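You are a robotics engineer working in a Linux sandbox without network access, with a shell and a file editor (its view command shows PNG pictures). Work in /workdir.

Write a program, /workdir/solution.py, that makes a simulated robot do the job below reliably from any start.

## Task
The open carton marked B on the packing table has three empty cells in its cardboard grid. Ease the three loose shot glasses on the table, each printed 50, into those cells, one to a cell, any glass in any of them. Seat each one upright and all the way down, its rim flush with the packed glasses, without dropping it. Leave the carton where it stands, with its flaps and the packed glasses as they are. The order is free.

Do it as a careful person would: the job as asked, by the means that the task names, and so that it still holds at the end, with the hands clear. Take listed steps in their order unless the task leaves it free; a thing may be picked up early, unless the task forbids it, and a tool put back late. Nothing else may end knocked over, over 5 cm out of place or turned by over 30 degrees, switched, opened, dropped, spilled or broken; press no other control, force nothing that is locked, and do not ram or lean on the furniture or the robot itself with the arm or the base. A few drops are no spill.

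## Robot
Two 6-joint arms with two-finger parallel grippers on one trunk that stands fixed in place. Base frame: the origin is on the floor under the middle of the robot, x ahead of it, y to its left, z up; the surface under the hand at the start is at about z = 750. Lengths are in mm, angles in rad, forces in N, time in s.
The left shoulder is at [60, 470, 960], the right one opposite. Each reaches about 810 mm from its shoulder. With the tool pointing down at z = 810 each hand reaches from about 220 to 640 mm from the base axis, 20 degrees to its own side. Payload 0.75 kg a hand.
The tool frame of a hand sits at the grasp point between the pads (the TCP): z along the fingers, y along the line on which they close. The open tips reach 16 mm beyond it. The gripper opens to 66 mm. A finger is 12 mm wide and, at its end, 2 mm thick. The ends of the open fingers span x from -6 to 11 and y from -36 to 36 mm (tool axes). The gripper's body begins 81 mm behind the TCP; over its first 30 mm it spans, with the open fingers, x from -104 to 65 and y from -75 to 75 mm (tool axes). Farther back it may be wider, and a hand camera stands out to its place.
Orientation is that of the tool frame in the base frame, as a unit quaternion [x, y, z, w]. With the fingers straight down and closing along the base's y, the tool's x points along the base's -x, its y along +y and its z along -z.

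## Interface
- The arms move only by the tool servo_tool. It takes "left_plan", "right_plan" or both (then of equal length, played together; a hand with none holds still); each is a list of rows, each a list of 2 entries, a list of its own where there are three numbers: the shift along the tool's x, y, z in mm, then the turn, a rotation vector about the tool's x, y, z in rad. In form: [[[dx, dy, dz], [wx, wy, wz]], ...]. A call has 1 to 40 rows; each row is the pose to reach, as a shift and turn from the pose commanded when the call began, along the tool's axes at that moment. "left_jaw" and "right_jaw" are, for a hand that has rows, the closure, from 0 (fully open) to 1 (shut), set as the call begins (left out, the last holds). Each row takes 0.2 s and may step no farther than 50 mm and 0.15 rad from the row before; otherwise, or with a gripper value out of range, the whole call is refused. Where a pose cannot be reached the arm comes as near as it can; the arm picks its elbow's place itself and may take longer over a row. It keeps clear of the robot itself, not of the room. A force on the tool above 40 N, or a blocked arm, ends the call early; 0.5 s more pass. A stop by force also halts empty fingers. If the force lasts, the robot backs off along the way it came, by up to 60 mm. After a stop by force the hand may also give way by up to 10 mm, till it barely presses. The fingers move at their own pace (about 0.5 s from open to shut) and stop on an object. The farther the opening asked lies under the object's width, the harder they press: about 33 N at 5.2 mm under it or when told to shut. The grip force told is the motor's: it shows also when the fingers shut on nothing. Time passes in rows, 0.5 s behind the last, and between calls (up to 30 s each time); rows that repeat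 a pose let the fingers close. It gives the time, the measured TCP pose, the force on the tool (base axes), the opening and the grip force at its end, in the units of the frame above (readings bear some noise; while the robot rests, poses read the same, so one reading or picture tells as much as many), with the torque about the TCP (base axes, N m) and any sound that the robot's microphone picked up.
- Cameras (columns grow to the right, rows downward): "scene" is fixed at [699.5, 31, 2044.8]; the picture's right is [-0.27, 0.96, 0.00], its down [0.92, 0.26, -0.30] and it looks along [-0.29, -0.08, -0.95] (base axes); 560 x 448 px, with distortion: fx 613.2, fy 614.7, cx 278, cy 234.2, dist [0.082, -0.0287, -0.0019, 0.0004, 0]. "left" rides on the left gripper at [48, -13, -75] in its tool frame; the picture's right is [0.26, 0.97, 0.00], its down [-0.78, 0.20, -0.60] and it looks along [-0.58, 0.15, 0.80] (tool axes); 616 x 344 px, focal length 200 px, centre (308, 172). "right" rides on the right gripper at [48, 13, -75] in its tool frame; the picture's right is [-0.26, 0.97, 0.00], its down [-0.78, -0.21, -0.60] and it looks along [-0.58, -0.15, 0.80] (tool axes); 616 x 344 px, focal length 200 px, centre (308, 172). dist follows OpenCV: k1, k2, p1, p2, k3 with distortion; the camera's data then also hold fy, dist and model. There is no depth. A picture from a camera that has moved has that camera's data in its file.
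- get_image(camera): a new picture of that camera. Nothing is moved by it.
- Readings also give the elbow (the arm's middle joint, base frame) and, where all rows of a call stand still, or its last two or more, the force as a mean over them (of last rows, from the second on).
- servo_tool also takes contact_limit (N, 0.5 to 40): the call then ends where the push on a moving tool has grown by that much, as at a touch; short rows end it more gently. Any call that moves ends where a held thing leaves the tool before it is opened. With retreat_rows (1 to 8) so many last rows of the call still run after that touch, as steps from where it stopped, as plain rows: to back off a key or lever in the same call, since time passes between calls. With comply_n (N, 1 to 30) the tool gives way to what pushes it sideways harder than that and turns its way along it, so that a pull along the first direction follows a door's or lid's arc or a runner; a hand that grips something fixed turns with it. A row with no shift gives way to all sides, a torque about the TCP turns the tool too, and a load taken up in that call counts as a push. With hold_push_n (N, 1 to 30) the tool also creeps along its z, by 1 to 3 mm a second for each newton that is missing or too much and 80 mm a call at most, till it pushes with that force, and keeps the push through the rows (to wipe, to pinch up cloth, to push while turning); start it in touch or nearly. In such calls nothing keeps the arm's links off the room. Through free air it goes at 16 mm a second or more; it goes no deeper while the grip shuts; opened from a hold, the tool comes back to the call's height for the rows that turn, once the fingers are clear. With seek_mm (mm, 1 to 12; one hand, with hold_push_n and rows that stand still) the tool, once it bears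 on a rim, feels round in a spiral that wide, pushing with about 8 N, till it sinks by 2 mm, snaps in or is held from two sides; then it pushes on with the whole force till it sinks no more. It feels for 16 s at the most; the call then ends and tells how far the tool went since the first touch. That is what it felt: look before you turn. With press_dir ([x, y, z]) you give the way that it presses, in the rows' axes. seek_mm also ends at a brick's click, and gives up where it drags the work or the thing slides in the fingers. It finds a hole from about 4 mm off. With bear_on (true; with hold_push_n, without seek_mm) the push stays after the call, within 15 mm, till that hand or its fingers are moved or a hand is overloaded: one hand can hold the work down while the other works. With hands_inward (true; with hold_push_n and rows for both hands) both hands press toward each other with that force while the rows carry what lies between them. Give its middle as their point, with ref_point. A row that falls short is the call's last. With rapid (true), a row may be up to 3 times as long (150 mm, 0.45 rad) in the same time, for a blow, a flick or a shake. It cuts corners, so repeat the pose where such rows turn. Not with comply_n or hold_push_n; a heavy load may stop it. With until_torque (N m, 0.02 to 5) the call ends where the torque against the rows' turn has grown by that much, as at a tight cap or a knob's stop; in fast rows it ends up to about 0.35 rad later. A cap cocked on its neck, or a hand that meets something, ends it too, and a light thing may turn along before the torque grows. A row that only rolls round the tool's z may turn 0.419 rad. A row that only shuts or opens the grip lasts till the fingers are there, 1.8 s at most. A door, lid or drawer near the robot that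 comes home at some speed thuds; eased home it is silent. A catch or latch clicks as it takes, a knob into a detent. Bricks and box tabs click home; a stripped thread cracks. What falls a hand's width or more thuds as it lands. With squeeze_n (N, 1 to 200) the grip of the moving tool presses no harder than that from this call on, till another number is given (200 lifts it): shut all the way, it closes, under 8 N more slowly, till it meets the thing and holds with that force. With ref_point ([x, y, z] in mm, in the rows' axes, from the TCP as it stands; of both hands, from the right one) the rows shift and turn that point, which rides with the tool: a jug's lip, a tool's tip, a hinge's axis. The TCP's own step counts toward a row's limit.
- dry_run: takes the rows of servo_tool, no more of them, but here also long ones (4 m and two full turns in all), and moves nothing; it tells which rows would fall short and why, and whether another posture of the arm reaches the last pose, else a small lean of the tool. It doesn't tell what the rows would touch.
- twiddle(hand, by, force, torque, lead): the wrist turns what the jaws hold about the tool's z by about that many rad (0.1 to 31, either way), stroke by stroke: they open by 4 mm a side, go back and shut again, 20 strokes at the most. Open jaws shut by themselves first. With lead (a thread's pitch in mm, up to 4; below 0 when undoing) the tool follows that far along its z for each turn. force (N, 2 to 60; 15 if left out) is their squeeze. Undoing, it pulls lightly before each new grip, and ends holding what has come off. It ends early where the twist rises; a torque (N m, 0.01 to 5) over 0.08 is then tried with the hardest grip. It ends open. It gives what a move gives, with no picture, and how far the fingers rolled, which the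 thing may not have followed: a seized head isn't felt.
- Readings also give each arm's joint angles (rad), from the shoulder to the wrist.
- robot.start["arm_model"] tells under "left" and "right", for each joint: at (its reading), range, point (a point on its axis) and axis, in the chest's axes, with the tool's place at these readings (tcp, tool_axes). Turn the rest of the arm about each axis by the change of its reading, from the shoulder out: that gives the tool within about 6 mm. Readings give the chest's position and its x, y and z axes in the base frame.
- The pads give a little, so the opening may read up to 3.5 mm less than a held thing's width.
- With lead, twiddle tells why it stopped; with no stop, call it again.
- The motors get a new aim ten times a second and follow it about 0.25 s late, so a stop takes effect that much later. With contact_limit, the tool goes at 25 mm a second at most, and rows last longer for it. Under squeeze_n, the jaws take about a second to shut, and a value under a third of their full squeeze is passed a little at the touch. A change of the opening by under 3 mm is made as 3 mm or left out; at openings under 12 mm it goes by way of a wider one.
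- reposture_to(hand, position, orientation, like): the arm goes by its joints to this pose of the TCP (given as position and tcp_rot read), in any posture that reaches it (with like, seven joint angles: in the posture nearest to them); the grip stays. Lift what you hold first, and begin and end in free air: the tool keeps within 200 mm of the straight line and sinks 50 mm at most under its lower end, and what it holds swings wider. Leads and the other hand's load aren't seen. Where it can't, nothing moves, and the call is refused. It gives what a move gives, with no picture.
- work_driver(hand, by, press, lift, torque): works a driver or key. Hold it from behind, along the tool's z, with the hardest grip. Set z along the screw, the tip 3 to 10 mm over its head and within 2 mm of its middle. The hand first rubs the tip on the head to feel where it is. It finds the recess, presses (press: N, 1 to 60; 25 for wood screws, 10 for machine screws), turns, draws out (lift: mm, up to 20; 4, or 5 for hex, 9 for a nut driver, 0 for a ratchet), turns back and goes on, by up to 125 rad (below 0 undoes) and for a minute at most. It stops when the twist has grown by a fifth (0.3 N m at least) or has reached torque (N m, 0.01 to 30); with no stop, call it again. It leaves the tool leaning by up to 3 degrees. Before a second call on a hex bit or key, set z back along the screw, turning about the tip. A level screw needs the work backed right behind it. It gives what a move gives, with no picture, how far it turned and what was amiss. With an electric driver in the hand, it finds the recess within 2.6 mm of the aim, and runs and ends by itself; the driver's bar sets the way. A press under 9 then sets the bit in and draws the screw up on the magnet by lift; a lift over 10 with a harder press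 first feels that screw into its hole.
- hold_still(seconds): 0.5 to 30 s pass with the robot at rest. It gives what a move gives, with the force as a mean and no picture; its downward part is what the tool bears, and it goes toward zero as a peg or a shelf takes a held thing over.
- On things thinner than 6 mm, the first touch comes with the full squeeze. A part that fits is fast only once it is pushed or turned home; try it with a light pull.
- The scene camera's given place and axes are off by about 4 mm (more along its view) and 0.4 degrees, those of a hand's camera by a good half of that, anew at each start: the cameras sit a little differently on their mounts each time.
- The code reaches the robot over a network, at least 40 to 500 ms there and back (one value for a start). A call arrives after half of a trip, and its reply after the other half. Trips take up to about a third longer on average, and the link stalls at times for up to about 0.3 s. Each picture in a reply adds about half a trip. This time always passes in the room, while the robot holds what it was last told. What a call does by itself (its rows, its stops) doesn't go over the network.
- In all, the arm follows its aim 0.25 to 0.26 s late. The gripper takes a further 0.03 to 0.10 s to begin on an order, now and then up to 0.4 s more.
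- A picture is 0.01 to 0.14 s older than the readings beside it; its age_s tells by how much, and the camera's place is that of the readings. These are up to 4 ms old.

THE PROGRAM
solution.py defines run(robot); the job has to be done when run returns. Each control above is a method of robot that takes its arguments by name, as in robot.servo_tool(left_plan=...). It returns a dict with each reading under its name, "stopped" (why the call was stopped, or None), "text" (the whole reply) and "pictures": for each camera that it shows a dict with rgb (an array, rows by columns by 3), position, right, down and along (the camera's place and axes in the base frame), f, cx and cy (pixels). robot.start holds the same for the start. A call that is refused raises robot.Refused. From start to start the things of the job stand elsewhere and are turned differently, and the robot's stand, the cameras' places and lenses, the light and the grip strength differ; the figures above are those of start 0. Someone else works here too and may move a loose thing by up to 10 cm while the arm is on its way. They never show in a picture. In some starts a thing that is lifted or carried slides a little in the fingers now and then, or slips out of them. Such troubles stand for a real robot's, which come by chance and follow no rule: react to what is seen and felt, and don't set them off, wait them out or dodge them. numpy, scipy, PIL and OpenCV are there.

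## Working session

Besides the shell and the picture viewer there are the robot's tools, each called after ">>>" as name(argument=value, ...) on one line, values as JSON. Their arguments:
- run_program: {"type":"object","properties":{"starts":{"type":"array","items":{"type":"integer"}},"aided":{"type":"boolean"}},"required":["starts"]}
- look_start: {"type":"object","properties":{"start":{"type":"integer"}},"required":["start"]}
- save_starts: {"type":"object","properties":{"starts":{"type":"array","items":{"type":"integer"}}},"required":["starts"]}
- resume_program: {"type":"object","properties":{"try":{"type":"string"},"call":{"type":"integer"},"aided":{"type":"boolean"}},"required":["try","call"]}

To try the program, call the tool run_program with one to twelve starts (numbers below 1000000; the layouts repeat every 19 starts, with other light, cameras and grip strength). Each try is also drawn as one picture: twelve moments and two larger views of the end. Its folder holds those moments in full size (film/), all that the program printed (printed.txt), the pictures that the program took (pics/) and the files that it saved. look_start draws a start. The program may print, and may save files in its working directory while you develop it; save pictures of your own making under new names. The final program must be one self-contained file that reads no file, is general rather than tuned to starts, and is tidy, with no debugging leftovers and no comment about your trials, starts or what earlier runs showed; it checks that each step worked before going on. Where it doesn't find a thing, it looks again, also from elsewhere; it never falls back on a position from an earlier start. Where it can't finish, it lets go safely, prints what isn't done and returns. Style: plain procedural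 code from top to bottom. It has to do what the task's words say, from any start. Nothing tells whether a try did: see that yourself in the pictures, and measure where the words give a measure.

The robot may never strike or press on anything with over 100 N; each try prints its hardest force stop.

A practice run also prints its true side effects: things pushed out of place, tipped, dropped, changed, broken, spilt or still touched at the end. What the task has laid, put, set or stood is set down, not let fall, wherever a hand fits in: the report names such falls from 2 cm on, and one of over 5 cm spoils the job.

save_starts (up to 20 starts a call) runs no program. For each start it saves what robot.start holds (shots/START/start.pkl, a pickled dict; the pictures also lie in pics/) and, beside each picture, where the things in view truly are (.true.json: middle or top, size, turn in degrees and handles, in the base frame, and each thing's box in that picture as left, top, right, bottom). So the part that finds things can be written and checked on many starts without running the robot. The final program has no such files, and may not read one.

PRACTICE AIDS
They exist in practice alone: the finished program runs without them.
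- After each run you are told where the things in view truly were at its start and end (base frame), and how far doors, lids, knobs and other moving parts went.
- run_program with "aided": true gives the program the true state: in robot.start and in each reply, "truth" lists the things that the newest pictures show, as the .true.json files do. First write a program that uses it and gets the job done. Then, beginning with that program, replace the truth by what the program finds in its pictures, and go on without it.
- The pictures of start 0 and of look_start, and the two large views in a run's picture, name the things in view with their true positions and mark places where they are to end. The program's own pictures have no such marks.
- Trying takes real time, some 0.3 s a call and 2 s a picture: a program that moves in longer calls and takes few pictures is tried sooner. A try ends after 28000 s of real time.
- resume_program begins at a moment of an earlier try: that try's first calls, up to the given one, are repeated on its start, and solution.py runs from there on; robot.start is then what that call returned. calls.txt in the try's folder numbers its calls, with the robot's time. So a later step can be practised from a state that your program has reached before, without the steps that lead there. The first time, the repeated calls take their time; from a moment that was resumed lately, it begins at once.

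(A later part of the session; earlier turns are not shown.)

View /workdir/runs/011_start69/film.png

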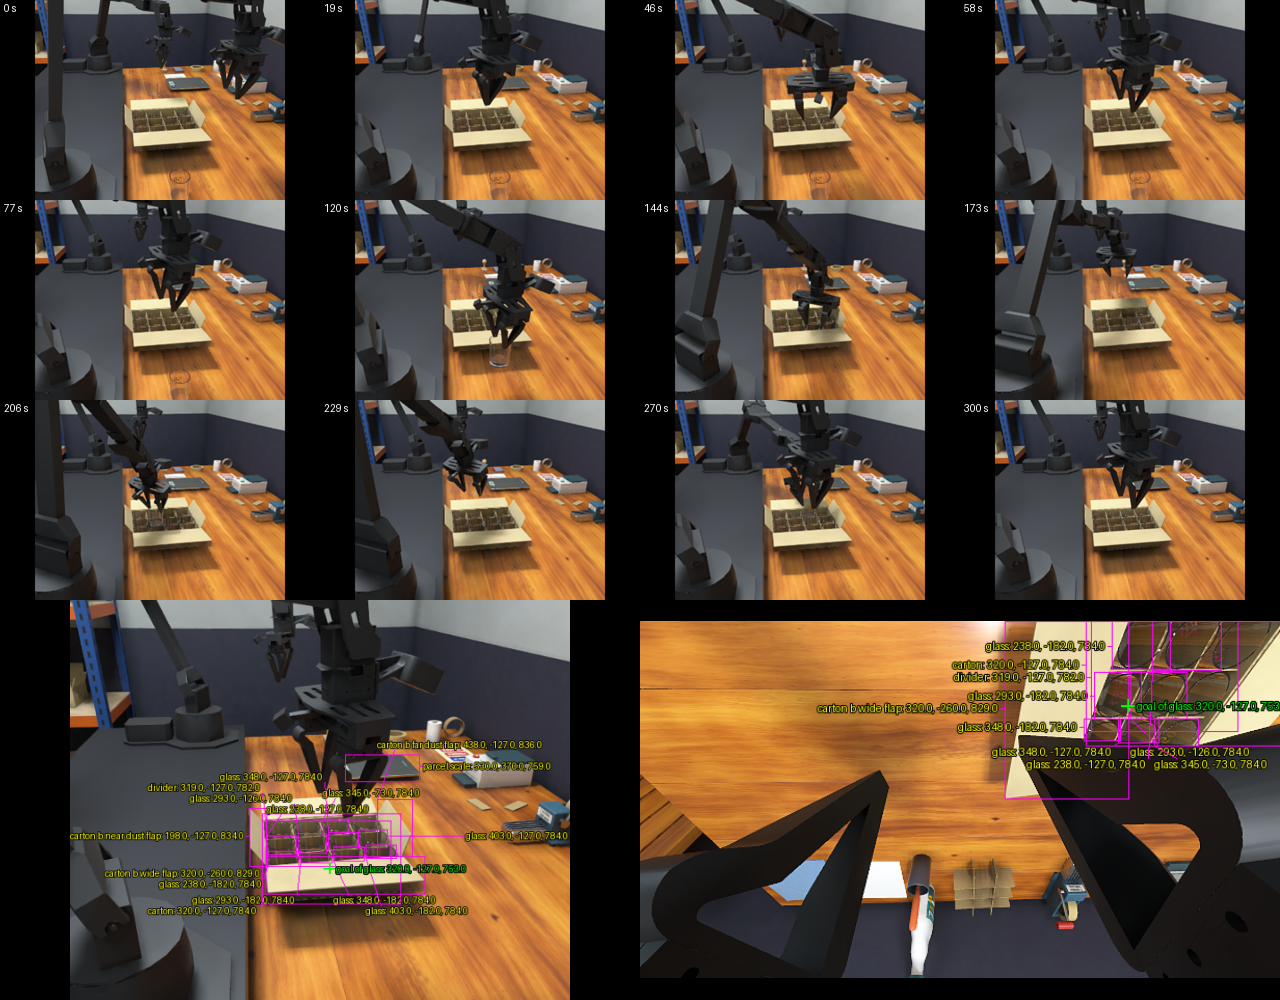

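>>> run_program(starts=[1001,2002,3003,4004,5005,6006,7007,8008,9009,10010])

```text
start 1001: the program ran to its end; ended at 300 s after 175 calls; force stops 0; side effects: none; picture: runs/012_start1001/film.png
truly, at the start (base frame, mm): glass middle [295.0, 231.0, 781.0], turned 180.0 degrees; carton B top [370.0, -14.0, 753.0], turned 180.0 degrees; glass middle [365.0, -299.0, 781.0], turned 180.0 degrees; glass middle [407.0, 150.0, 781.0], turned 8.0 degrees; carton b narrow flap middle [370.0, 102.0, 826.0], turned to 170.0 degrees (shut 0.0, open 170.0); carton b wide flap middle [370.0, -147.0, 829.0], turned to 170.0 degrees (shut 0.0, open 170.0); carton b near dust flap middle [248.0, -14.0, 834.0], turned to 125.0 degrees (shut 0.0, open 125.0); glass middle [343.0, 41.0, 784.0], turned 37.0 degrees; glass middle [288.0, 41.0, 784.0], turned 120.0 degrees; glass middle [342.0, -69.0, 784.0], turned -173.0 degrees; glass middle [287.0, -69.0, 784.0], turned -18.0 degrees; divider middle [370.0, -14.0, 781.0], turned 180.0 degrees; glass middle [453.0, 41.0, 784.0], turned 33.0 degrees; glass middle [287.0, -14.0, 784.0], turned -144.0 degrees; carton b far dust flap middle [488.0, -14.0, 836.0], turned to 112.0 degrees (shut 0.0, open 125.0); glass middle [397.0, -14.0, 784.0], turned -118.0 degrees
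truly, at the end (base frame, mm): glass middle [399.0, 40.0, 784.0], turned 168.0 degrees; carton B top [370.0, -14.0, 753.0], turned 180.0 degrees; glass middle [398.0, -69.0, 784.0], turned -152.0 degrees; glass middle [343.0, -14.0, 784.0], turned 48.0 degrees; carton b wide flap middle [370.0, -147.0, 829.0], turned to 170.0 degrees (shut 0.0, open 170.0); carton b narrow flap middle [370.0, 102.0, 826.0], turned to 170.0 degrees (shut 0.0, open 170.0); glass middle [287.0, -69.0, 784.0], turned -18.0 degrees; glass middle [342.0, -69.0, 784.0], turned -173.0 degrees; glass middle [287.0, 41.0, 784.0], turned 120.0 degrees; glass middle [342.0, 41.0, 784.0], turned 37.0 degrees; carton b near dust flap middle [248.0, -14.0, 834.0], turned to 125.0 degrees (shut 0.0, open 125.0); glass middle [452.0, -69.0, 784.0], turned -33.0 degrees; glass middle [452.0, 41.0, 784.0], turned 33.0 degrees
truly, parts that move: carton b narrow flap turns from 0 (shut) to 170 (open) degrees: 170 at the start, 170 to 170 on the way, 170 at the end; carton b wide flap turns from 0 (shut) to 170 (open) degrees: 170 at the start, 170 to 170 on the way, 170 at the end; carton b near dust flap turns from 0 (shut) to 125 (open) degrees: 125 at the start, 125 to 125 on the way, 125 at the end; carton b far dust flap turns from 0 (shut) to 125 (open) degrees: 112 at the start, 112 to 112 on the way, 112 at the end; parcel scale tare button slides from 0 (shut) to 2 (open) mm: -0 at the start, -0 to -0 on the way, -0 at the end; label printer power button slides from 0 (shut) to 2 (open) mm: -0 at the start, -0 to -0 on the way, -0 at the end; label printer print button slides from 0 (shut) to 2 (open) mm: -0 at the start, -0 to -0 on the way, -0 at the end
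All cells hold a glass, flush with the packed ones.

start 2002: the program ran to its end; ended at 286 s after 172 calls; force stops 0; side effects: none; picture: runs/012_start2002/film.png
truly, at the start (base frame, mm): glass middle [351.0, 208.0, 781.0], turned 87.0 degrees; carton B top [380.0, 0.0, 753.0], turned -180.0 degrees; glass middle [359.0, -335.0, 781.0], turned 174.0 degrees; glass middle [463.0, 264.0, 781.0], turned -1.0 degrees; carton b wide flap middle [380.0, -133.0, 829.0], turned to 170.0 degrees (shut 0.0, open 170.0); carton b narrow flap middle [380.0, 116.0, 826.0], turned to 170.0 degrees (shut 0.0, open 170.0); carton b near dust flap middle [258.0, 0.0, 834.0], turned to 125.0 degrees (shut 0.0, open 125.0); glass middle [297.0, -55.0, 784.0], turned -18.0 degrees; glass middle [352.0, -55.0, 784.0], turned -173.0 degrees; glass middle [297.0, 0.0, 784.0], turned -144.0 degrees; divider middle [380.0, 0.0, 781.0], turned 180.0 degrees; carton middle [380.0, 0.0, 784.0], turned -180.0 degrees; glass middle [462.0, -55.0, 784.0], turned -33.0 degrees; glass middle [407.0, 0.0, 784.0], turned -118.0 degrees; carton b far dust flap middle [498.0, 0.0, 836.0], turned to 112.0 degrees (shut 0.0, open 125.0); glass middle [462.0, 0.0, 784.0], turned 96.0 degrees
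truly, at the end (base frame, mm): glass middle [408.0, 53.0, 784.0], turned 73.0 degrees; carton B top [380.0, 0.0, 753.0], turned 180.0 degrees; glass middle [409.0, -54.0, 784.0], turned -150.0 degrees; glass middle [352.0, -1.0, 784.0], turned -22.0 degrees; carton b wide flap middle [380.0, -133.0, 829.0], turned to 170.0 degrees (shut 0.0, open 170.0); carton b narrow flap middle [380.0, 116.0, 826.0], turned to 170.0 degrees (shut 0.0, open 170.0); glass middle [297.0, -55.0, 784.0], turned -18.0 degrees; glass middle [352.0, -55.0, 784.0], turned -173.0 degrees; glass middle [297.0, 55.0, 784.0], turned 120.0 degrees; glass middle [352.0, 55.0, 784.0], turned 38.0 degrees; carton b near dust flap middle [258.0, 0.0, 834.0], turned to 125.0 degrees (shut 0.0, open 125.0); glass middle [462.0, -55.0, 784.0], turned -33.0 degrees; glass middle [462.0, 55.0, 784.0], turned 33.0 degrees
truly, parts that move: carton b wide flap turns from 0 (shut) to 170 (open) degrees: 170 at the start, 170 to 170 on the way, 170 at the end; carton b narrow flap turns from 0 (shut) to 170 (open) degrees: 170 at the start, 170 to 170 on the way, 170 at the end; carton b near dust flap turns from 0 (shut) to 125 (open) degrees: 125 at the start, 125 to 125 on the way, 125 at the end; carton b far dust flap turns from 0 (shut) to 125 (open) degrees: 112 at the start, 112 to 112 on the way, 112 at the end; parcel scale tare button slides from 0 (shut) to 2 (open) mm: -0 at the start, -0 to -0 on the way, -0 at the end
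All cells hold a glass, flush with the packed ones.

start 3003: the program ran to its end; ended at 300 s after 176 calls; force stops 0; side effects: none; picture: runs/012_start3003/film.png
truly, at the start (base frame, mm): glass middle [295.0, 161.0, 781.0], turned 180.0 degrees; carton B top [370.0, -84.0, 753.0], turned -180.0 degrees; glass middle [255.0, -390.0, 781.0], turned 178.0 degrees; glass middle [447.0, 167.0, 781.0], turned -96.0 degrees; carton b wide flap middle [370.0, -217.0, 829.0], turned to 170.0 degrees (shut 0.0, open 170.0); carton b narrow flap middle [370.0, 32.0, 826.0], turned to 170.0 degrees (shut 0.0, open 170.0); carton b near dust flap middle [248.0, -84.0, 834.0], turned to 125.0 degrees (shut 0.0, open 125.0); glass middle [342.0, -139.0, 784.0], turned -173.0 degrees; glass middle [287.0, -139.0, 784.0], turned -18.0 degrees; glass middle [287.0, -84.0, 784.0], turned -144.0 degrees; divider middle [370.0, -84.0, 781.0], turned 180.0 degrees; carton b far dust flap middle [488.0, -84.0, 836.0], turned to 112.0 degrees (shut 0.0, open 125.0); carton middle [370.0, -84.0, 784.0], turned -180.0 degrees; glass middle [397.0, -84.0, 784.0], turned -118.0 degrees; glass middle [342.0, -29.0, 784.0], turned 37.0 degrees; glass middle [287.0, -29.0, 784.0], turned 120.0 degrees
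truly, at the end (base frame, mm): glass middle [394.0, -27.0, 784.0], turned 170.0 degrees; carton B top [370.0, -83.0, 753.0], turned 180.0 degrees; glass middle [396.0, -140.0, 784.0], turned -144.0 degrees; glass middle [341.0, -84.0, 784.0], turned -104.0 degrees; carton b wide flap middle [370.0, -216.0, 829.0], turned to 170.0 degrees (shut 0.0, open 170.0); glass middle [287.0, -139.0, 784.0], turned -18.0 degrees; glass middle [341.0, -137.0, 784.0], turned -171.0 degrees; carton b near dust flap middle [248.0, -83.0, 834.0], turned to 125.0 degrees (shut 0.0, open 125.0); glass middle [452.0, -138.0, 784.0], turned -33.0 degrees; glass middle [287.0, -83.0, 784.0], turned -144.0 degrees; divider middle [369.0, -83.0, 781.0], turned -179.0 degrees; carton middle [370.0, -83.0, 784.0], turned 180.0 degrees; glass middle [397.0, -83.0, 784.0], turned -118.0 degrees; carton b far dust flap middle [488.0, -83.0, 836.0], turned to 112.0 degrees (shut 0.0, open 125.0); carton b narrow flap middle [370.0, 33.0, 826.0], turned to 170.0 degrees (shut 0.0, open 170.0); glass middle [452.0, -84.0, 784.0], turned 96.0 degrees
truly, parts that move: carton b wide flap turns from 0 (shut) to 170 (open) degrees: 170 at the start, 170 to 170 on the way, 170 at the end; carton b narrow flap turns from 0 (shut) to 170 (open) degrees: 170 at the start, 170 to 170 on the way, 170 at the end; carton b near dust flap turns from 0 (shut) to 125 (open) degrees: 125 at the start, 125 to 125 on the way, 125 at the end; carton b far dust flap turns from 0 (shut) to 125 (open) degrees: 112 at the start, 112 to 112 on the way, 112 at the end; parcel scale tare button slides from 0 (shut) to 2 (open) mm: -0 at the start, -0 to -0 on the way, -0 at the end
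All cells hold a glass, flush with the packed ones.

start 4004: the program ran to its end; ended at 498 s after 214 calls; force stops 0; side effects: none; picture: runs/012_start4004/film.png
truly, at the start (base frame, mm): glass middle [363.0, 188.0, 781.0], turned -96.0 degrees; carton B top [367.0, 0.0, 753.0], turned 180.0 degrees; glass middle [397.0, -322.0, 781.0], turned -179.0 degrees; glass middle [485.0, 174.0, 781.0], turned 0.0 degrees; carton b wide flap middle [367.0, -133.0, 829.0], turned to 170.0 degrees (shut 0.0, open 170.0); carton b narrow flap middle [367.0, 116.0, 826.0], turned to 170.0 degrees (shut 0.0, open 170.0); carton b near dust flap middle [245.0, 0.0, 834.0], turned to 125.0 degrees (shut 0.0, open 125.0); glass middle [339.0, -55.0, 784.0], turned -173.0 degrees; glass middle [284.0, -55.0, 784.0], turned -18.0 degrees; glass middle [340.0, 55.0, 784.0], turned 37.0 degrees; glass middle [285.0, 55.0, 784.0], turned 120.0 degrees; glass middle [450.0, 55.0, 784.0], turned 33.0 degrees; carton b far dust flap middle [485.0, 0.0, 836.0], turned to 112.0 degrees (shut 0.0, open 125.0); divider middle [367.0, 0.0, 781.0], turned 180.0 degrees; glass middle [284.0, 0.0, 784.0], turned -144.0 degrees; glass middle [449.0, -55.0, 784.0], turned -33.0 degrees
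truly, at the end (base frame, mm): glass middle [341.0, -2.0, 784.0], turned -79.0 degrees; carton B top [367.0, 0.0, 753.0], turned 180.0 degrees; glass middle [396.0, -55.0, 784.0], turned -145.0 degrees; glass middle [396.0, 53.0, 784.0], turned 35.0 degrees; carton b wide flap middle [367.0, -133.0, 829.0], turned to 170.0 degrees (shut 0.0, open 170.0); carton b narrow flap middle [367.0, 116.0, 826.0], turned to 170.0 degrees (shut 0.0, open 170.0); parcel scale tare button middle [544.0, 415.0, 769.0], slid to -0.0 (shut 0.0, open 2.0); glass middle [284.0, 55.0, 784.0], turned 120.0 degrees; glass middle [339.0, 55.0, 784.0], turned 37.0 degrees; glass middle [284.0, -55.0, 784.0], turned -18.0 degrees; glass middle [339.0, -55.0, 784.0], turned -173.0 degrees; carton b near dust flap middle [245.0, 0.0, 834.0], turned to 125.0 degrees (shut 0.0, open 125.0); parcel scale middle [630.0, 470.0, 759.0], turned -90.0 degrees; glass middle [449.0, 55.0, 784.0], turned 33.0 degrees; glass middle [449.0, -55.0, 784.0], turned -33.0 degrees
truly, parts that move: carton b wide flap turns from 0 (shut) to 170 (open) degrees: 170 at the start, 170 to 170 on the way, 170 at the end; carton b narrow flap turns from 0 (shut) to 170 (open) degrees: 170 at the start, 170 to 170 on the way, 170 at the end; carton b near dust flap turns from 0 (shut) to 125 (open) degrees: 125 at the start, 125 to 125 on the way, 125 at the end; carton b far dust flap turns from 0 (shut) to 125 (open) degrees: 112 at the start, 112 to 112 on the way, 112 at the end; parcel scale tare button slides from 0 (shut) to 2 (open) mm: -0 at the start, -0 to -0 on the way, -0 at the end
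FAILED
All cells hold a glass, flush with the packed ones.

start 5005: the program ran to its end; ended at 399 s after 216 calls; force stops 0; side effects: none; picture: runs/012_start5005/film.png
truly, at the start (base frame, mm): glass middle [358.0, 164.0, 781.0], turned 88.0 degrees; carton B top [355.0, 0.0, 753.0], turned -180.0 degrees; glass middle [304.0, -358.0, 781.0], turned 97.0 degrees; glass middle [390.0, 265.0, 781.0], turned -180.0 degrees; carton b narrow flap middle [355.0, 116.0, 826.0], turned to 170.0 degrees (shut 0.0, open 170.0); carton b wide flap middle [355.0, -133.0, 829.0], turned to 170.0 degrees (shut 0.0, open 170.0); carton b near dust flap middle [233.0, 0.0, 834.0], turned to 125.0 degrees (shut 0.0, open 125.0); glass middle [327.0, 55.0, 784.0], turned 37.0 degrees; glass middle [272.0, 55.0, 784.0], turned 120.0 degrees; carton b far dust flap middle [473.0, 0.0, 836.0], turned to 112.0 degrees (shut 0.0, open 125.0); divider middle [355.0, 0.0, 781.0], turned 180.0 degrees; glass middle [437.0, 55.0, 784.0], turned 33.0 degrees; glass middle [382.0, 0.0, 784.0], turned -118.0 degrees; glass middle [272.0, 0.0, 784.0], turned -144.0 degrees; carton middle [355.0, 0.0, 784.0], turned -180.0 degrees; glass middle [272.0, -55.0, 784.0], turned -18.0 degrees
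truly, at the end (base frame, mm): glass middle [327.0, -1.0, 784.0], turned 133.0 degrees; carton B top [355.0, 0.0, 753.0], turned 180.0 degrees; glass middle [384.0, -54.0, 784.0], turned 131.0 degrees; glass middle [383.0, 54.0, 784.0], turned 154.0 degrees; carton b wide flap middle [355.0, -133.0, 829.0], turned to 170.0 degrees (shut 0.0, open 170.0); carton b narrow flap middle [355.0, 116.0, 826.0], turned to 170.0 degrees (shut 0.0, open 170.0); glass middle [273.0, -55.0, 784.0], turned -18.0 degrees; glass middle [328.0, -55.0, 784.0], turned -173.0 degrees; glass middle [273.0, 55.0, 784.0], turned 120.0 degrees; glass middle [328.0, 55.0, 784.0], turned 37.0 degrees; carton b near dust flap middle [233.0, 0.0, 834.0], turned to 125.0 degrees (shut 0.0, open 125.0); glass middle [438.0, -55.0, 784.0], turned -33.0 degrees; glass middle [438.0, 55.0, 784.0], turned 33.0 degrees
truly, parts that move: carton b narrow flap turns from 0 (shut) to 170 (open) degrees: 170 at the start, 170 to 170 on the way, 170 at the end; carton b wide flap turns from 0 (shut) to 170 (open) degrees: 170 at the start, 170 to 170 on the way, 170 at the end; carton b near dust flap turns from 0 (shut) to 125 (open) degrees: 125 at the start, 125 to 125 on the way, 125 at the end; carton b far dust flap turns from 0 (shut) to 125 (open) degrees: 112 at the start, 112 to 112 on the way, 112 at the end; parcel scale tare button slides from 0 (shut) to 2 (open) mm: -0 at the start, -0 to -0 on the way, -0 at the end
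FAILED
All cells hold a glass, flush with the packed ones.

start 6006: the program ran to its end; ended at 393 s after 213 calls; force stops 0; side effects: none; picture: runs/012_start6006/film.png
truly, at the start (base frame, mm): glass middle [302.0, 346.0, 781.0], turned 90.0 degrees; carton B top [370.0, 17.0, 753.0], turned 180.0 degrees; glass middle [349.0, -283.0, 781.0], turned 7.0 degrees; glass middle [433.0, 199.0, 781.0], turned -1.0 degrees; carton b wide flap middle [370.0, -116.0, 829.0], turned to 170.0 degrees (shut 0.0, open 170.0); carton b near dust flap middle [248.0, 17.0, 834.0], turned to 125.0 degrees (shut 0.0, open 125.0); parcel scale tare button middle [494.0, 415.0, 769.0], slid to -0.0 (shut 0.0, open 2.0); glass middle [287.0, -38.0, 784.0], turned -18.0 degrees; glass middle [342.0, -38.0, 784.0], turned -173.0 degrees; glass middle [288.0, 17.0, 784.0], turned -144.0 degrees; carton b narrow flap middle [370.0, 133.0, 826.0], turned to 170.0 degrees (shut 0.0, open 170.0); divider middle [370.0, 17.0, 781.0], turned 180.0 degrees; carton middle [370.0, 17.0, 784.0], turned 180.0 degrees; glass middle [398.0, 17.0, 784.0], turned -118.0 degrees; glass middle [288.0, 72.0, 784.0], turned 120.0 degrees; carton b far dust flap middle [488.0, 17.0, 836.0], turned to 112.0 degrees (shut 0.0, open 125.0)
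truly, at the end (base frame, mm): glass middle [398.0, 70.0, 784.0], turned 60.0 degrees; carton B top [369.0, 17.0, 753.0], turned 180.0 degrees; glass middle [396.0, -38.0, 784.0], turned 31.0 degrees; glass middle [342.0, 16.0, 784.0], turned 26.0 degrees; carton b narrow flap middle [370.0, 133.0, 826.0], turned to 170.0 degrees (shut 0.0, open 170.0); carton b wide flap middle [368.0, -116.0, 829.0], turned to 169.6 degrees (shut 0.0, open 170.0); glass middle [287.0, 72.0, 784.0], turned 120.0 degrees; glass middle [342.0, 72.0, 784.0], turned 37.0 degrees; glass middle [287.0, -37.0, 784.0], turned -17.0 degrees; carton b near dust flap middle [247.0, 18.0, 834.0], turned to 125.0 degrees (shut 0.0, open 125.0); glass middle [341.0, -38.0, 784.0], turned -172.0 degrees; glass middle [452.0, 72.0, 784.0], turned 33.0 degrees; glass middle [287.0, 17.0, 784.0], turned -144.0 degrees; glass middle [452.0, -38.0, 784.0], turned -33.0 degrees
truly, parts that move: carton b wide flap turns from 0 (shut) to 170 (open) degrees: 170 at the start, 169.5 to 170 on the way, 169.6 at the end; carton b near dust flap turns from 0 (shut) to 125 (open) degrees: 125 at the start, 125 to 125 on the way, 125 at the end; parcel scale tare button slides from 0 (shut) to 2 (open) mm: -0 at the start, -0 to -0 on the way, -0 at the end; carton b narrow flap turns from 0 (shut) to 170 (open) degrees: 170 at the start, 170 to 170 on the way, 170 at the end; carton b far dust flap turns from 0 (shut) to 125 (open) degrees: 112 at the start, 112 to 112 on the way, 112 at the end; label printer power button slides from 0 (shut) to 2 (open) mm: -0 at the start, -0 to -0 on the way, -0 at the end; label printer print button slides from 0 (shut) to 2 (open) mm: -0 at the start, -0 to -0 on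 the way, -0 at the end
FAILED
All cells hold a glass, flush with the packed ones.

start 7007: the program ran to its end; ended at 303 s after 177 calls; force stops 0; side effects: none; picture: runs/012_start7007/film.png
truly, at the start (base frame, mm): glass middle [399.0, 191.0, 781.0], turned 177.0 degrees; carton B top [370.0, -15.0, 753.0], turned -180.0 degrees; glass middle [369.0, -288.0, 781.0], turned -90.0 degrees; glass middle [475.0, 161.0, 781.0], turned -94.0 degrees; carton b wide flap middle [370.0, -148.0, 829.0], turned to 170.0 degrees (shut 0.0, open 170.0); carton b near dust flap middle [248.0, -15.0, 834.0], turned to 125.0 degrees (shut 0.0, open 125.0); glass middle [342.0, -70.0, 784.0], turned -173.0 degrees; glass middle [287.0, -70.0, 784.0], turned -18.0 degrees; divider middle [370.0, -15.0, 781.0], turned 180.0 degrees; glass middle [287.0, -15.0, 784.0], turned -144.0 degrees; carton b far dust flap middle [488.0, -15.0, 836.0], turned to 112.0 degrees (shut 0.0, open 125.0); carton middle [370.0, -15.0, 784.0], turned -180.0 degrees; glass middle [397.0, -15.0, 784.0], turned -118.0 degrees; glass middle [452.0, -70.0, 784.0], turned -33.0 degrees; carton b narrow flap middle [370.0, 101.0, 826.0], turned to 170.0 degrees (shut 0.0, open 170.0); glass middle [452.0, -15.0, 784.0], turned 96.0 degrees
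truly, at the end (base frame, mm): glass middle [397.0, 42.0, 784.0], turned 159.0 degrees; carton B top [371.0, -14.0, 753.0], turned 180.0 degrees; glass middle [398.0, -69.0, 784.0], turned -63.0 degrees; glass middle [343.0, -13.0, 784.0], turned -60.0 degrees; carton b wide flap middle [370.0, -147.0, 829.0], turned to 170.0 degrees (shut 0.0, open 170.0); parcel scale tare button middle [494.0, 365.0, 769.0], slid to -0.0 (shut 0.0, open 2.0); carton b narrow flap middle [371.0, 102.0, 826.0], turned to 170.0 degrees (shut 0.0, open 170.0); parcel scale middle [580.0, 420.0, 759.0], turned -90.0 degrees; glass middle [288.0, -69.0, 784.0], turned -18.0 degrees; glass middle [343.0, -69.0, 784.0], turned -173.0 degrees; glass middle [288.0, 41.0, 784.0], turned 120.0 degrees; carton b near dust flap middle [248.0, -14.0, 834.0], turned to 125.0 degrees (shut 0.0, open 125.0); glass middle [340.0, 40.0, 784.0], turned 34.0 degrees; glass middle [453.0, -70.0, 784.0], turned -34.0 degrees; glass middle [288.0, -14.0, 784.0], turned -144.0 degrees
truly, parts that move: carton b wide flap turns from 0 (shut) to 170 (open) degrees: 170 at the start, 170 to 170 on the way, 170 at the end; carton b near dust flap turns from 0 (shut) to 125 (open) degrees: 125 at the start, 125 to 125 on the way, 125 at the end; carton b far dust flap turns from 0 (shut) to 125 (open) degrees: 112 at the start, 112 to 112 on the way, 112 at the end; carton b narrow flap turns from 0 (shut) to 170 (open) degrees: 170 at the start, 170 to 170 on the way, 170 at the end; parcel scale tare button slides from 0 (shut) to 2 (open) mm: -0 at the start, -0 to -0 on the way, -0 at the end; label printer power button slides from 0 (shut) to 2 (open) mm: -0 at the start, -0 to -0 on the way, -0 at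 the end; label printer print button slides from 0 (shut) to 2 (open) mm: -0 at the start, -0 to -0 on the way, -0 at the end
All cells hold a glass, flush with the packed ones.

start 8008: the program ran to its end; ended at 428 s after 218 calls; force stops 0; side effects: none; picture: runs/012_start8008/film.png
truly, at the start (base frame, mm): glass middle [311.0, 337.0, 781.0], turned -2.0 degrees; carton B top [361.0, -50.0, 753.0], turned 180.0 degrees; glass middle [303.0, -263.0, 781.0], turned 3.0 degrees; glass middle [465.0, 225.0, 781.0], turned -88.0 degrees; carton b near dust flap middle [239.0, -50.0, 834.0], turned to 125.0 degrees (shut 0.0, open 125.0); carton b wide flap middle [361.0, -183.0, 829.0], turned to 170.0 degrees (shut 0.0, open 170.0); glass middle [278.0, -105.0, 784.0], turned -18.0 degrees; carton b narrow flap middle [361.0, 66.0, 826.0], turned to 170.0 degrees (shut 0.0, open 170.0); glass middle [278.0, -50.0, 784.0], turned -144.0 degrees; glass middle [333.0, -105.0, 784.0], turned -173.0 degrees; divider middle [361.0, -50.0, 781.0], turned 180.0 degrees; glass middle [279.0, 5.0, 784.0], turned 120.0 degrees; carton middle [361.0, -50.0, 784.0], turned 180.0 degrees; carton b far dust flap middle [479.0, -50.0, 836.0], turned to 112.0 degrees (shut 0.0, open 125.0); glass middle [334.0, 5.0, 784.0], turned 37.0 degrees; glass middle [388.0, -50.0, 784.0], turned -118.0 degrees
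truly, at the end (base frame, mm): glass middle [389.0, 6.0, 784.0], turned -33.0 degrees; carton B top [361.0, -49.0, 753.0], turned 180.0 degrees; glass middle [390.0, -103.0, 784.0], turned -25.0 degrees; glass middle [334.0, -49.0, 784.0], turned -108.0 degrees; carton b wide flap middle [361.0, -182.0, 829.0], turned to 170.0 degrees (shut 0.0, open 170.0); parcel scale tare button middle [544.0, 365.0, 769.0], slid to -0.0 (shut 0.0, open 2.0); glass middle [279.0, -104.0, 784.0], turned -18.0 degrees; glass middle [334.0, -104.0, 784.0], turned -173.0 degrees; carton b narrow flap middle [361.0, 67.0, 826.0], turned to 170.0 degrees (shut 0.0, open 170.0); carton b near dust flap middle [239.0, -49.0, 834.0], turned to 125.0 degrees (shut 0.0, open 125.0); glass middle [444.0, -104.0, 784.0], turned -33.0 degrees; glass middle [279.0, -49.0, 784.0], turned -144.0 degrees; divider middle [361.0, -49.0, 781.0], turned -180.0 degrees; carton middle [361.0, -49.0, 784.0], turned 180.0 degrees; glass middle [389.0, -49.0, 784.0], turned -118.0 degrees; carton b far dust flap middle [480.0, -49.0, 836.0], turned to 112.0 degrees (shut 0.0, open 125.0)
truly, parts that move: carton b near dust flap turns from 0 (shut) to 125 (open) degrees: 125 at the start, 125 to 125 on the way, 125 at the end; carton b wide flap turns from 0 (shut) to 170 (open) degrees: 170 at the start, 170 to 170 on the way, 170 at the end; carton b narrow flap turns from 0 (shut) to 170 (open) degrees: 170 at the start, 170 to 170 on the way, 170 at the end; carton b far dust flap turns from 0 (shut) to 125 (open) degrees: 112 at the start, 112 to 112 on the way, 112 at the end; parcel scale tare button slides from 0 (shut) to 2 (open) mm: -0 at the start, -0 to -0 on the way, -0 at the end
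FAILED
All cells hold a glass, flush with the packed ones.

start 9009: the program ran to its end; ended at 419 s after 231 calls; force stops 0; side effects: none; picture: runs/012_start9009/film.png
truly, at the start (base frame, mm): glass middle [266.0, 168.0, 781.0], turned -175.0 degrees; carton B top [353.0, -100.0, 753.0], turned 180.0 degrees; glass middle [425.0, -333.0, 781.0], turned -91.0 degrees; glass middle [370.0, 249.0, 781.0], turned 1.0 degrees; carton b narrow flap middle [353.0, 16.0, 826.0], turned to 170.0 degrees (shut 0.0, open 170.0); carton b wide flap middle [353.0, -233.0, 829.0], turned to 170.0 degrees (shut 0.0, open 170.0); carton b far dust flap middle [471.0, -100.0, 836.0], turned to 112.0 degrees (shut 0.0, open 125.0); glass middle [325.0, -45.0, 784.0], turned 37.0 degrees; carton b near dust flap middle [231.0, -100.0, 834.0], turned to 125.0 degrees (shut 0.0, open 125.0); glass middle [270.0, -45.0, 784.0], turned 120.0 degrees; glass middle [325.0, -155.0, 784.0], turned -173.0 degrees; glass middle [435.0, -45.0, 784.0], turned 33.0 degrees; glass middle [435.0, -155.0, 784.0], turned -33.0 degrees; divider middle [353.0, -100.0, 781.0], turned 180.0 degrees; glass middle [270.0, -155.0, 784.0], turned -18.0 degrees; glass middle [380.0, -100.0, 784.0], turned -118.0 degrees
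truly, at the end (base frame, mm): glass middle [378.0, -44.0, 784.0], turned 174.0 degrees; carton B top [353.0, -100.0, 753.0], turned 180.0 degrees; glass middle [380.0, -156.0, 784.0], turned -92.0 degrees; glass middle [323.0, -98.0, 784.0], turned -5.0 degrees; carton b wide flap middle [353.0, -233.0, 829.0], turned to 170.0 degrees (shut 0.0, open 170.0); glass middle [270.0, -155.0, 784.0], turned -18.0 degrees; glass middle [325.0, -155.0, 784.0], turned -173.0 degrees; carton b near dust flap middle [231.0, -100.0, 834.0], turned to 125.0 degrees (shut 0.0, open 125.0); parcel scale tare button middle [544.0, 315.0, 769.0], slid to -0.0 (shut 0.0, open 2.0); glass middle [435.0, -155.0, 784.0], turned -33.0 degrees; glass middle [270.0, -100.0, 784.0], turned -144.0 degrees; divider middle [352.0, -99.0, 781.0], turned -180.0 degrees; carton middle [353.0, -100.0, 784.0], turned 180.0 degrees; glass middle [380.0, -100.0, 784.0], turned -118.0 degrees; carton b far dust flap middle [471.0, -100.0, 836.0], turned to 112.0 degrees (shut 0.0, open 125.0); glass middle [435.0, -100.0, 784.0], turned 96.0 degrees
truly, parts that move: carton b narrow flap turns from 0 (shut) to 170 (open) degrees: 170 at the start, 170 to 170 on the way, 170 at the end; carton b wide flap turns from 0 (shut) to 170 (open) degrees: 170 at the start, 170 to 170 on the way, 170 at the end; carton b far dust flap turns from 0 (shut) to 125 (open) degrees: 112 at the start, 112 to 112 on the way, 112 at the end; carton b near dust flap turns from 0 (shut) to 125 (open) degrees: 125 at the start, 125 to 125 on the way, 125 at the end; parcel scale tare button slides from 0 (shut) to 2 (open) mm: -0 at the start, -0 to -0 on the way, -0 at the end
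FAILED
All cells hold a glass, flush with the packed ones.

start 10010: the program ran to its end; ended at 317 s after 170 calls; force stops 0; side effects: none; picture: runs/012_start10010/film.png
truly, at the start (base frame, mm): glass middle [386.0, 294.0, 781.0], turned 2.0 degrees; carton B top [420.0, 28.0, 753.0], turned 180.0 degrees; glass middle [339.0, -260.0, 781.0], turned -85.0 degrees; glass middle [437.0, 216.0, 781.0], turned -179.0 degrees; carton b wide flap middle [420.0, -105.0, 829.0], turned to 170.0 degrees (shut 0.0, open 170.0); carton b near dust flap middle [298.0, 28.0, 834.0], turned to 125.0 degrees (shut 0.0, open 125.0); glass middle [337.0, -27.0, 784.0], turned -18.0 degrees; glass middle [392.0, -27.0, 784.0], turned -173.0 degrees; glass middle [338.0, 28.0, 784.0], turned -144.0 degrees; divider middle [420.0, 28.0, 781.0], turned 180.0 degrees; carton b narrow flap middle [420.0, 144.0, 826.0], turned to 170.0 degrees (shut 0.0, open 170.0); carton middle [420.0, 28.0, 784.0], turned 180.0 degrees; glass middle [448.0, 28.0, 784.0], turned -118.0 degrees; carton b far dust flap middle [538.0, 28.0, 836.0], turned to 112.0 degrees (shut 0.0, open 125.0); glass middle [502.0, -27.0, 784.0], turned -33.0 degrees; glass middle [338.0, 83.0, 784.0], turned 120.0 degrees
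truly, at the end (base frame, mm): glass middle [449.0, 82.0, 784.0], turned -28.0 degrees; glass middle [391.0, 27.0, 784.0], turned -71.0 degrees; glass middle [449.0, -27.0, 784.0], turned -173.0 degrees; carton b narrow flap middle [420.0, 144.0, 826.0], turned to 170.0 degrees (shut 0.0, open 170.0); parcel scale tare button middle [544.0, 415.0, 769.0], slid to -0.0 (shut 0.0, open 2.0); carton b wide flap middle [420.0, -105.0, 829.0], turned to 170.0 degrees (shut 0.0, open 170.0); glass middle [338.0, 83.0, 784.0], turned 120.0 degrees; glass middle [393.0, 83.0, 784.0], turned 37.0 degrees; carton b near dust flap middle [298.0, 28.0, 834.0], turned to 125.0 degrees (shut 0.0, open 125.0); glass middle [338.0, 28.0, 784.0], turned -144.0 degrees; glass middle [503.0, 83.0, 784.0], turned 33.0 degrees; parcel scale middle [630.0, 470.0, 759.0], turned -90.0 degrees; divider middle [420.0, 27.0, 781.0], turned 180.0 degrees; glass middle [338.0, -27.0, 784.0], turned -18.0 degrees; carton middle [420.0, 28.0, 784.0], turned 180.0 degrees; glass middle [448.0, 28.0, 784.0], turned -118.0 degrees
truly, parts that move: carton b wide flap turns from 0 (shut) to 170 (open) degrees: 170 at the start, 170 to 170 on the way, 170 at the end; carton b near dust flap turns from 0 (shut) to 125 (open) degrees: 125 at the start, 125 to 125 on the way, 125 at the end; carton b narrow flap turns from 0 (shut) to 170 (open) degrees: 170 at the start, 170 to 170 on the way, 170 at the end; carton b far dust flap turns from 0 (shut) to 125 (open) degrees: 112 at the start, 112 to 112 on the way, 112 at the end; parcel scale tare button slides from 0 (shut) to 2 (open) mm: -0 at the start, -0 to -0 on the way, -0 at the end
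All cells hold a glass, flush with the packed ones.
```

```bash
cd /workdir/dev && for s in 4004 5005 6006 8008 9009; do echo == $s; grep -v "creep\|  low\|see (" ../runs/012_start$s/out.txt | grep -B5 FAILED | cut -c1-190; done; for r in ../runs/012*; do grep -h "held \[" $r/out.txt | sed 's/.*depth \([0-9.-]*\).*/\1/' | tr '\n' ' '; echo; done
```

```text
== 4004
[107]   held [2.56 0.12 8.65] depth 7.4 axis [0.82 0.24] 49.1
[112]   release at [1.6 0.9] for 2.5
[113]   opened 53.3 0.1
[122]   carton (246, (0.56), ([-0.09, -0.08,  0.16]), ([-0.02,  0.17]))
[122]   seated 44 0.61 [-1.13 -1.71  5.41] [40, 36, 42, 44, 25, 30, 29, 32, 33, 27, 25, 25, 24, 6, 12, 4, 11, 10, 8, 10]
[124] FAILED
== 5005
[65]   held [3.34 0.1  7.16] depth 8.8 axis [0.98 0.94] 48.2
[70]   release at [2.6 1.5] for 4.5
[71]   opened 52.3 0.0
[80]   carton (307, (0.75), ([0.08, 0.05, 0.09]), ([ 0.16, -0.07]))
[80]   seated 48 0.67 [-1.05 -1.65  6.21] [44, 42, 44, 47, 48, 23, 21, 25, 26, 28, 24, 20, 19, 17, 15, 7, 4, 5, 10, 11]
[82] FAILED
== 6006
[70]   held [ 2.86 -0.06  7.62] depth 8.4 axis [ 0.54 -0.5 ] 48.1
[75]   release at [2.4 1.8] for 3.5
[76]   opened 52.2 0.0
[85]   carton (256, (0.57), ([-0.94, -0.2 , -0.34]), ([-0.01, -0.29]))
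[85]   seated 58 0.81 [-0.08 -0.01  3.23] [56, 56, 56, 56, 58, 33, 31, 26, 23, 27, 30, 23, 20, 6, 7, 7, 6, 6, 6, 8]
[87] FAILED
== 8008
[116]   held [4.42 0.06 8.73] depth 7.2 axis [0.61 0.76] 49.2
[122]   release at [1.8 1.4] for 2.5
[123]   opened 53.2 0.1
[132]   carton (277, (0.65), ([ 0.47, -0.24, -0.02]), ([-0.03,  0.02]))
[132]   seated 46 0.64 [-1.69 -1.38  6.42] [37, 42, 42, 46, 45, 23, 23, 23, 22, 23, 24, 20, 23, 25, 13, 7, 3, 9, 5, 15]
[134] FAILED
== 9009
[65]   held [3.49 0.17 7.99] depth 8.0 axis [0.28 0.34] 49.6
[70]   release at [2.1 1.9] for 3.5
[71]   opened 53.6 0.0
[80]   carton (320, (0.78), ([ 0.27, -0.23, -0.01]), ([-0.09,  0.11]))
[80]   seated 48 0.67 [-1.79 -1.01  3.39] [46, 47, 46, 46, 48, 30, 22, 20, 20, 25, 27, 21, 10, 10, 11, 8, 9, 4, 6, 11]
[82] FAILED
6.4 6.5 6.8 7.2 8.0 8.2 8.5 8.9 7.1 7.5 7.2 7.1 
6.7 6.8 6.6 6.7 6.3 6.3 6.6 6.9 5.9 6.3 6.3 6.2 
7.8 7.7 7.7 7.9 7.2 7.2 7.6 7.7 7.4 7.4 7.8 8.1 
7.0 7.2 7.3 7.7 6.4 6.5 6.3 6.3 7.4 7.2 7.0 6.5 
7.7 7.5 8.0 8.0 6.6 6.7 7.0 7.4 6.4 6.2 6.4 6.6 
7.8 8.0 8.1 8.8 6.6 6.8 7.0 7.2 7.0 7.1 7.0 7.1 
8.2 7.9 8.3 8.4 6.2 6.2 6.6 6.8 5.9 6.1 6.3 6.4 
6.9 7.0 7.3 7.3 7.3 7.3 7.7 7.5 8.5 8.1 8.3 8.5 
7.2 7.2 7.1 7.2 6.6 6.4 7.0 7.2 7.9 7.9 7.9 7.8 
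7.6 7.6 7.8 8.0 6.0 7.0 7.0 4.8 6.1 6.4 7.1 7.0 7.2 7.0 
```

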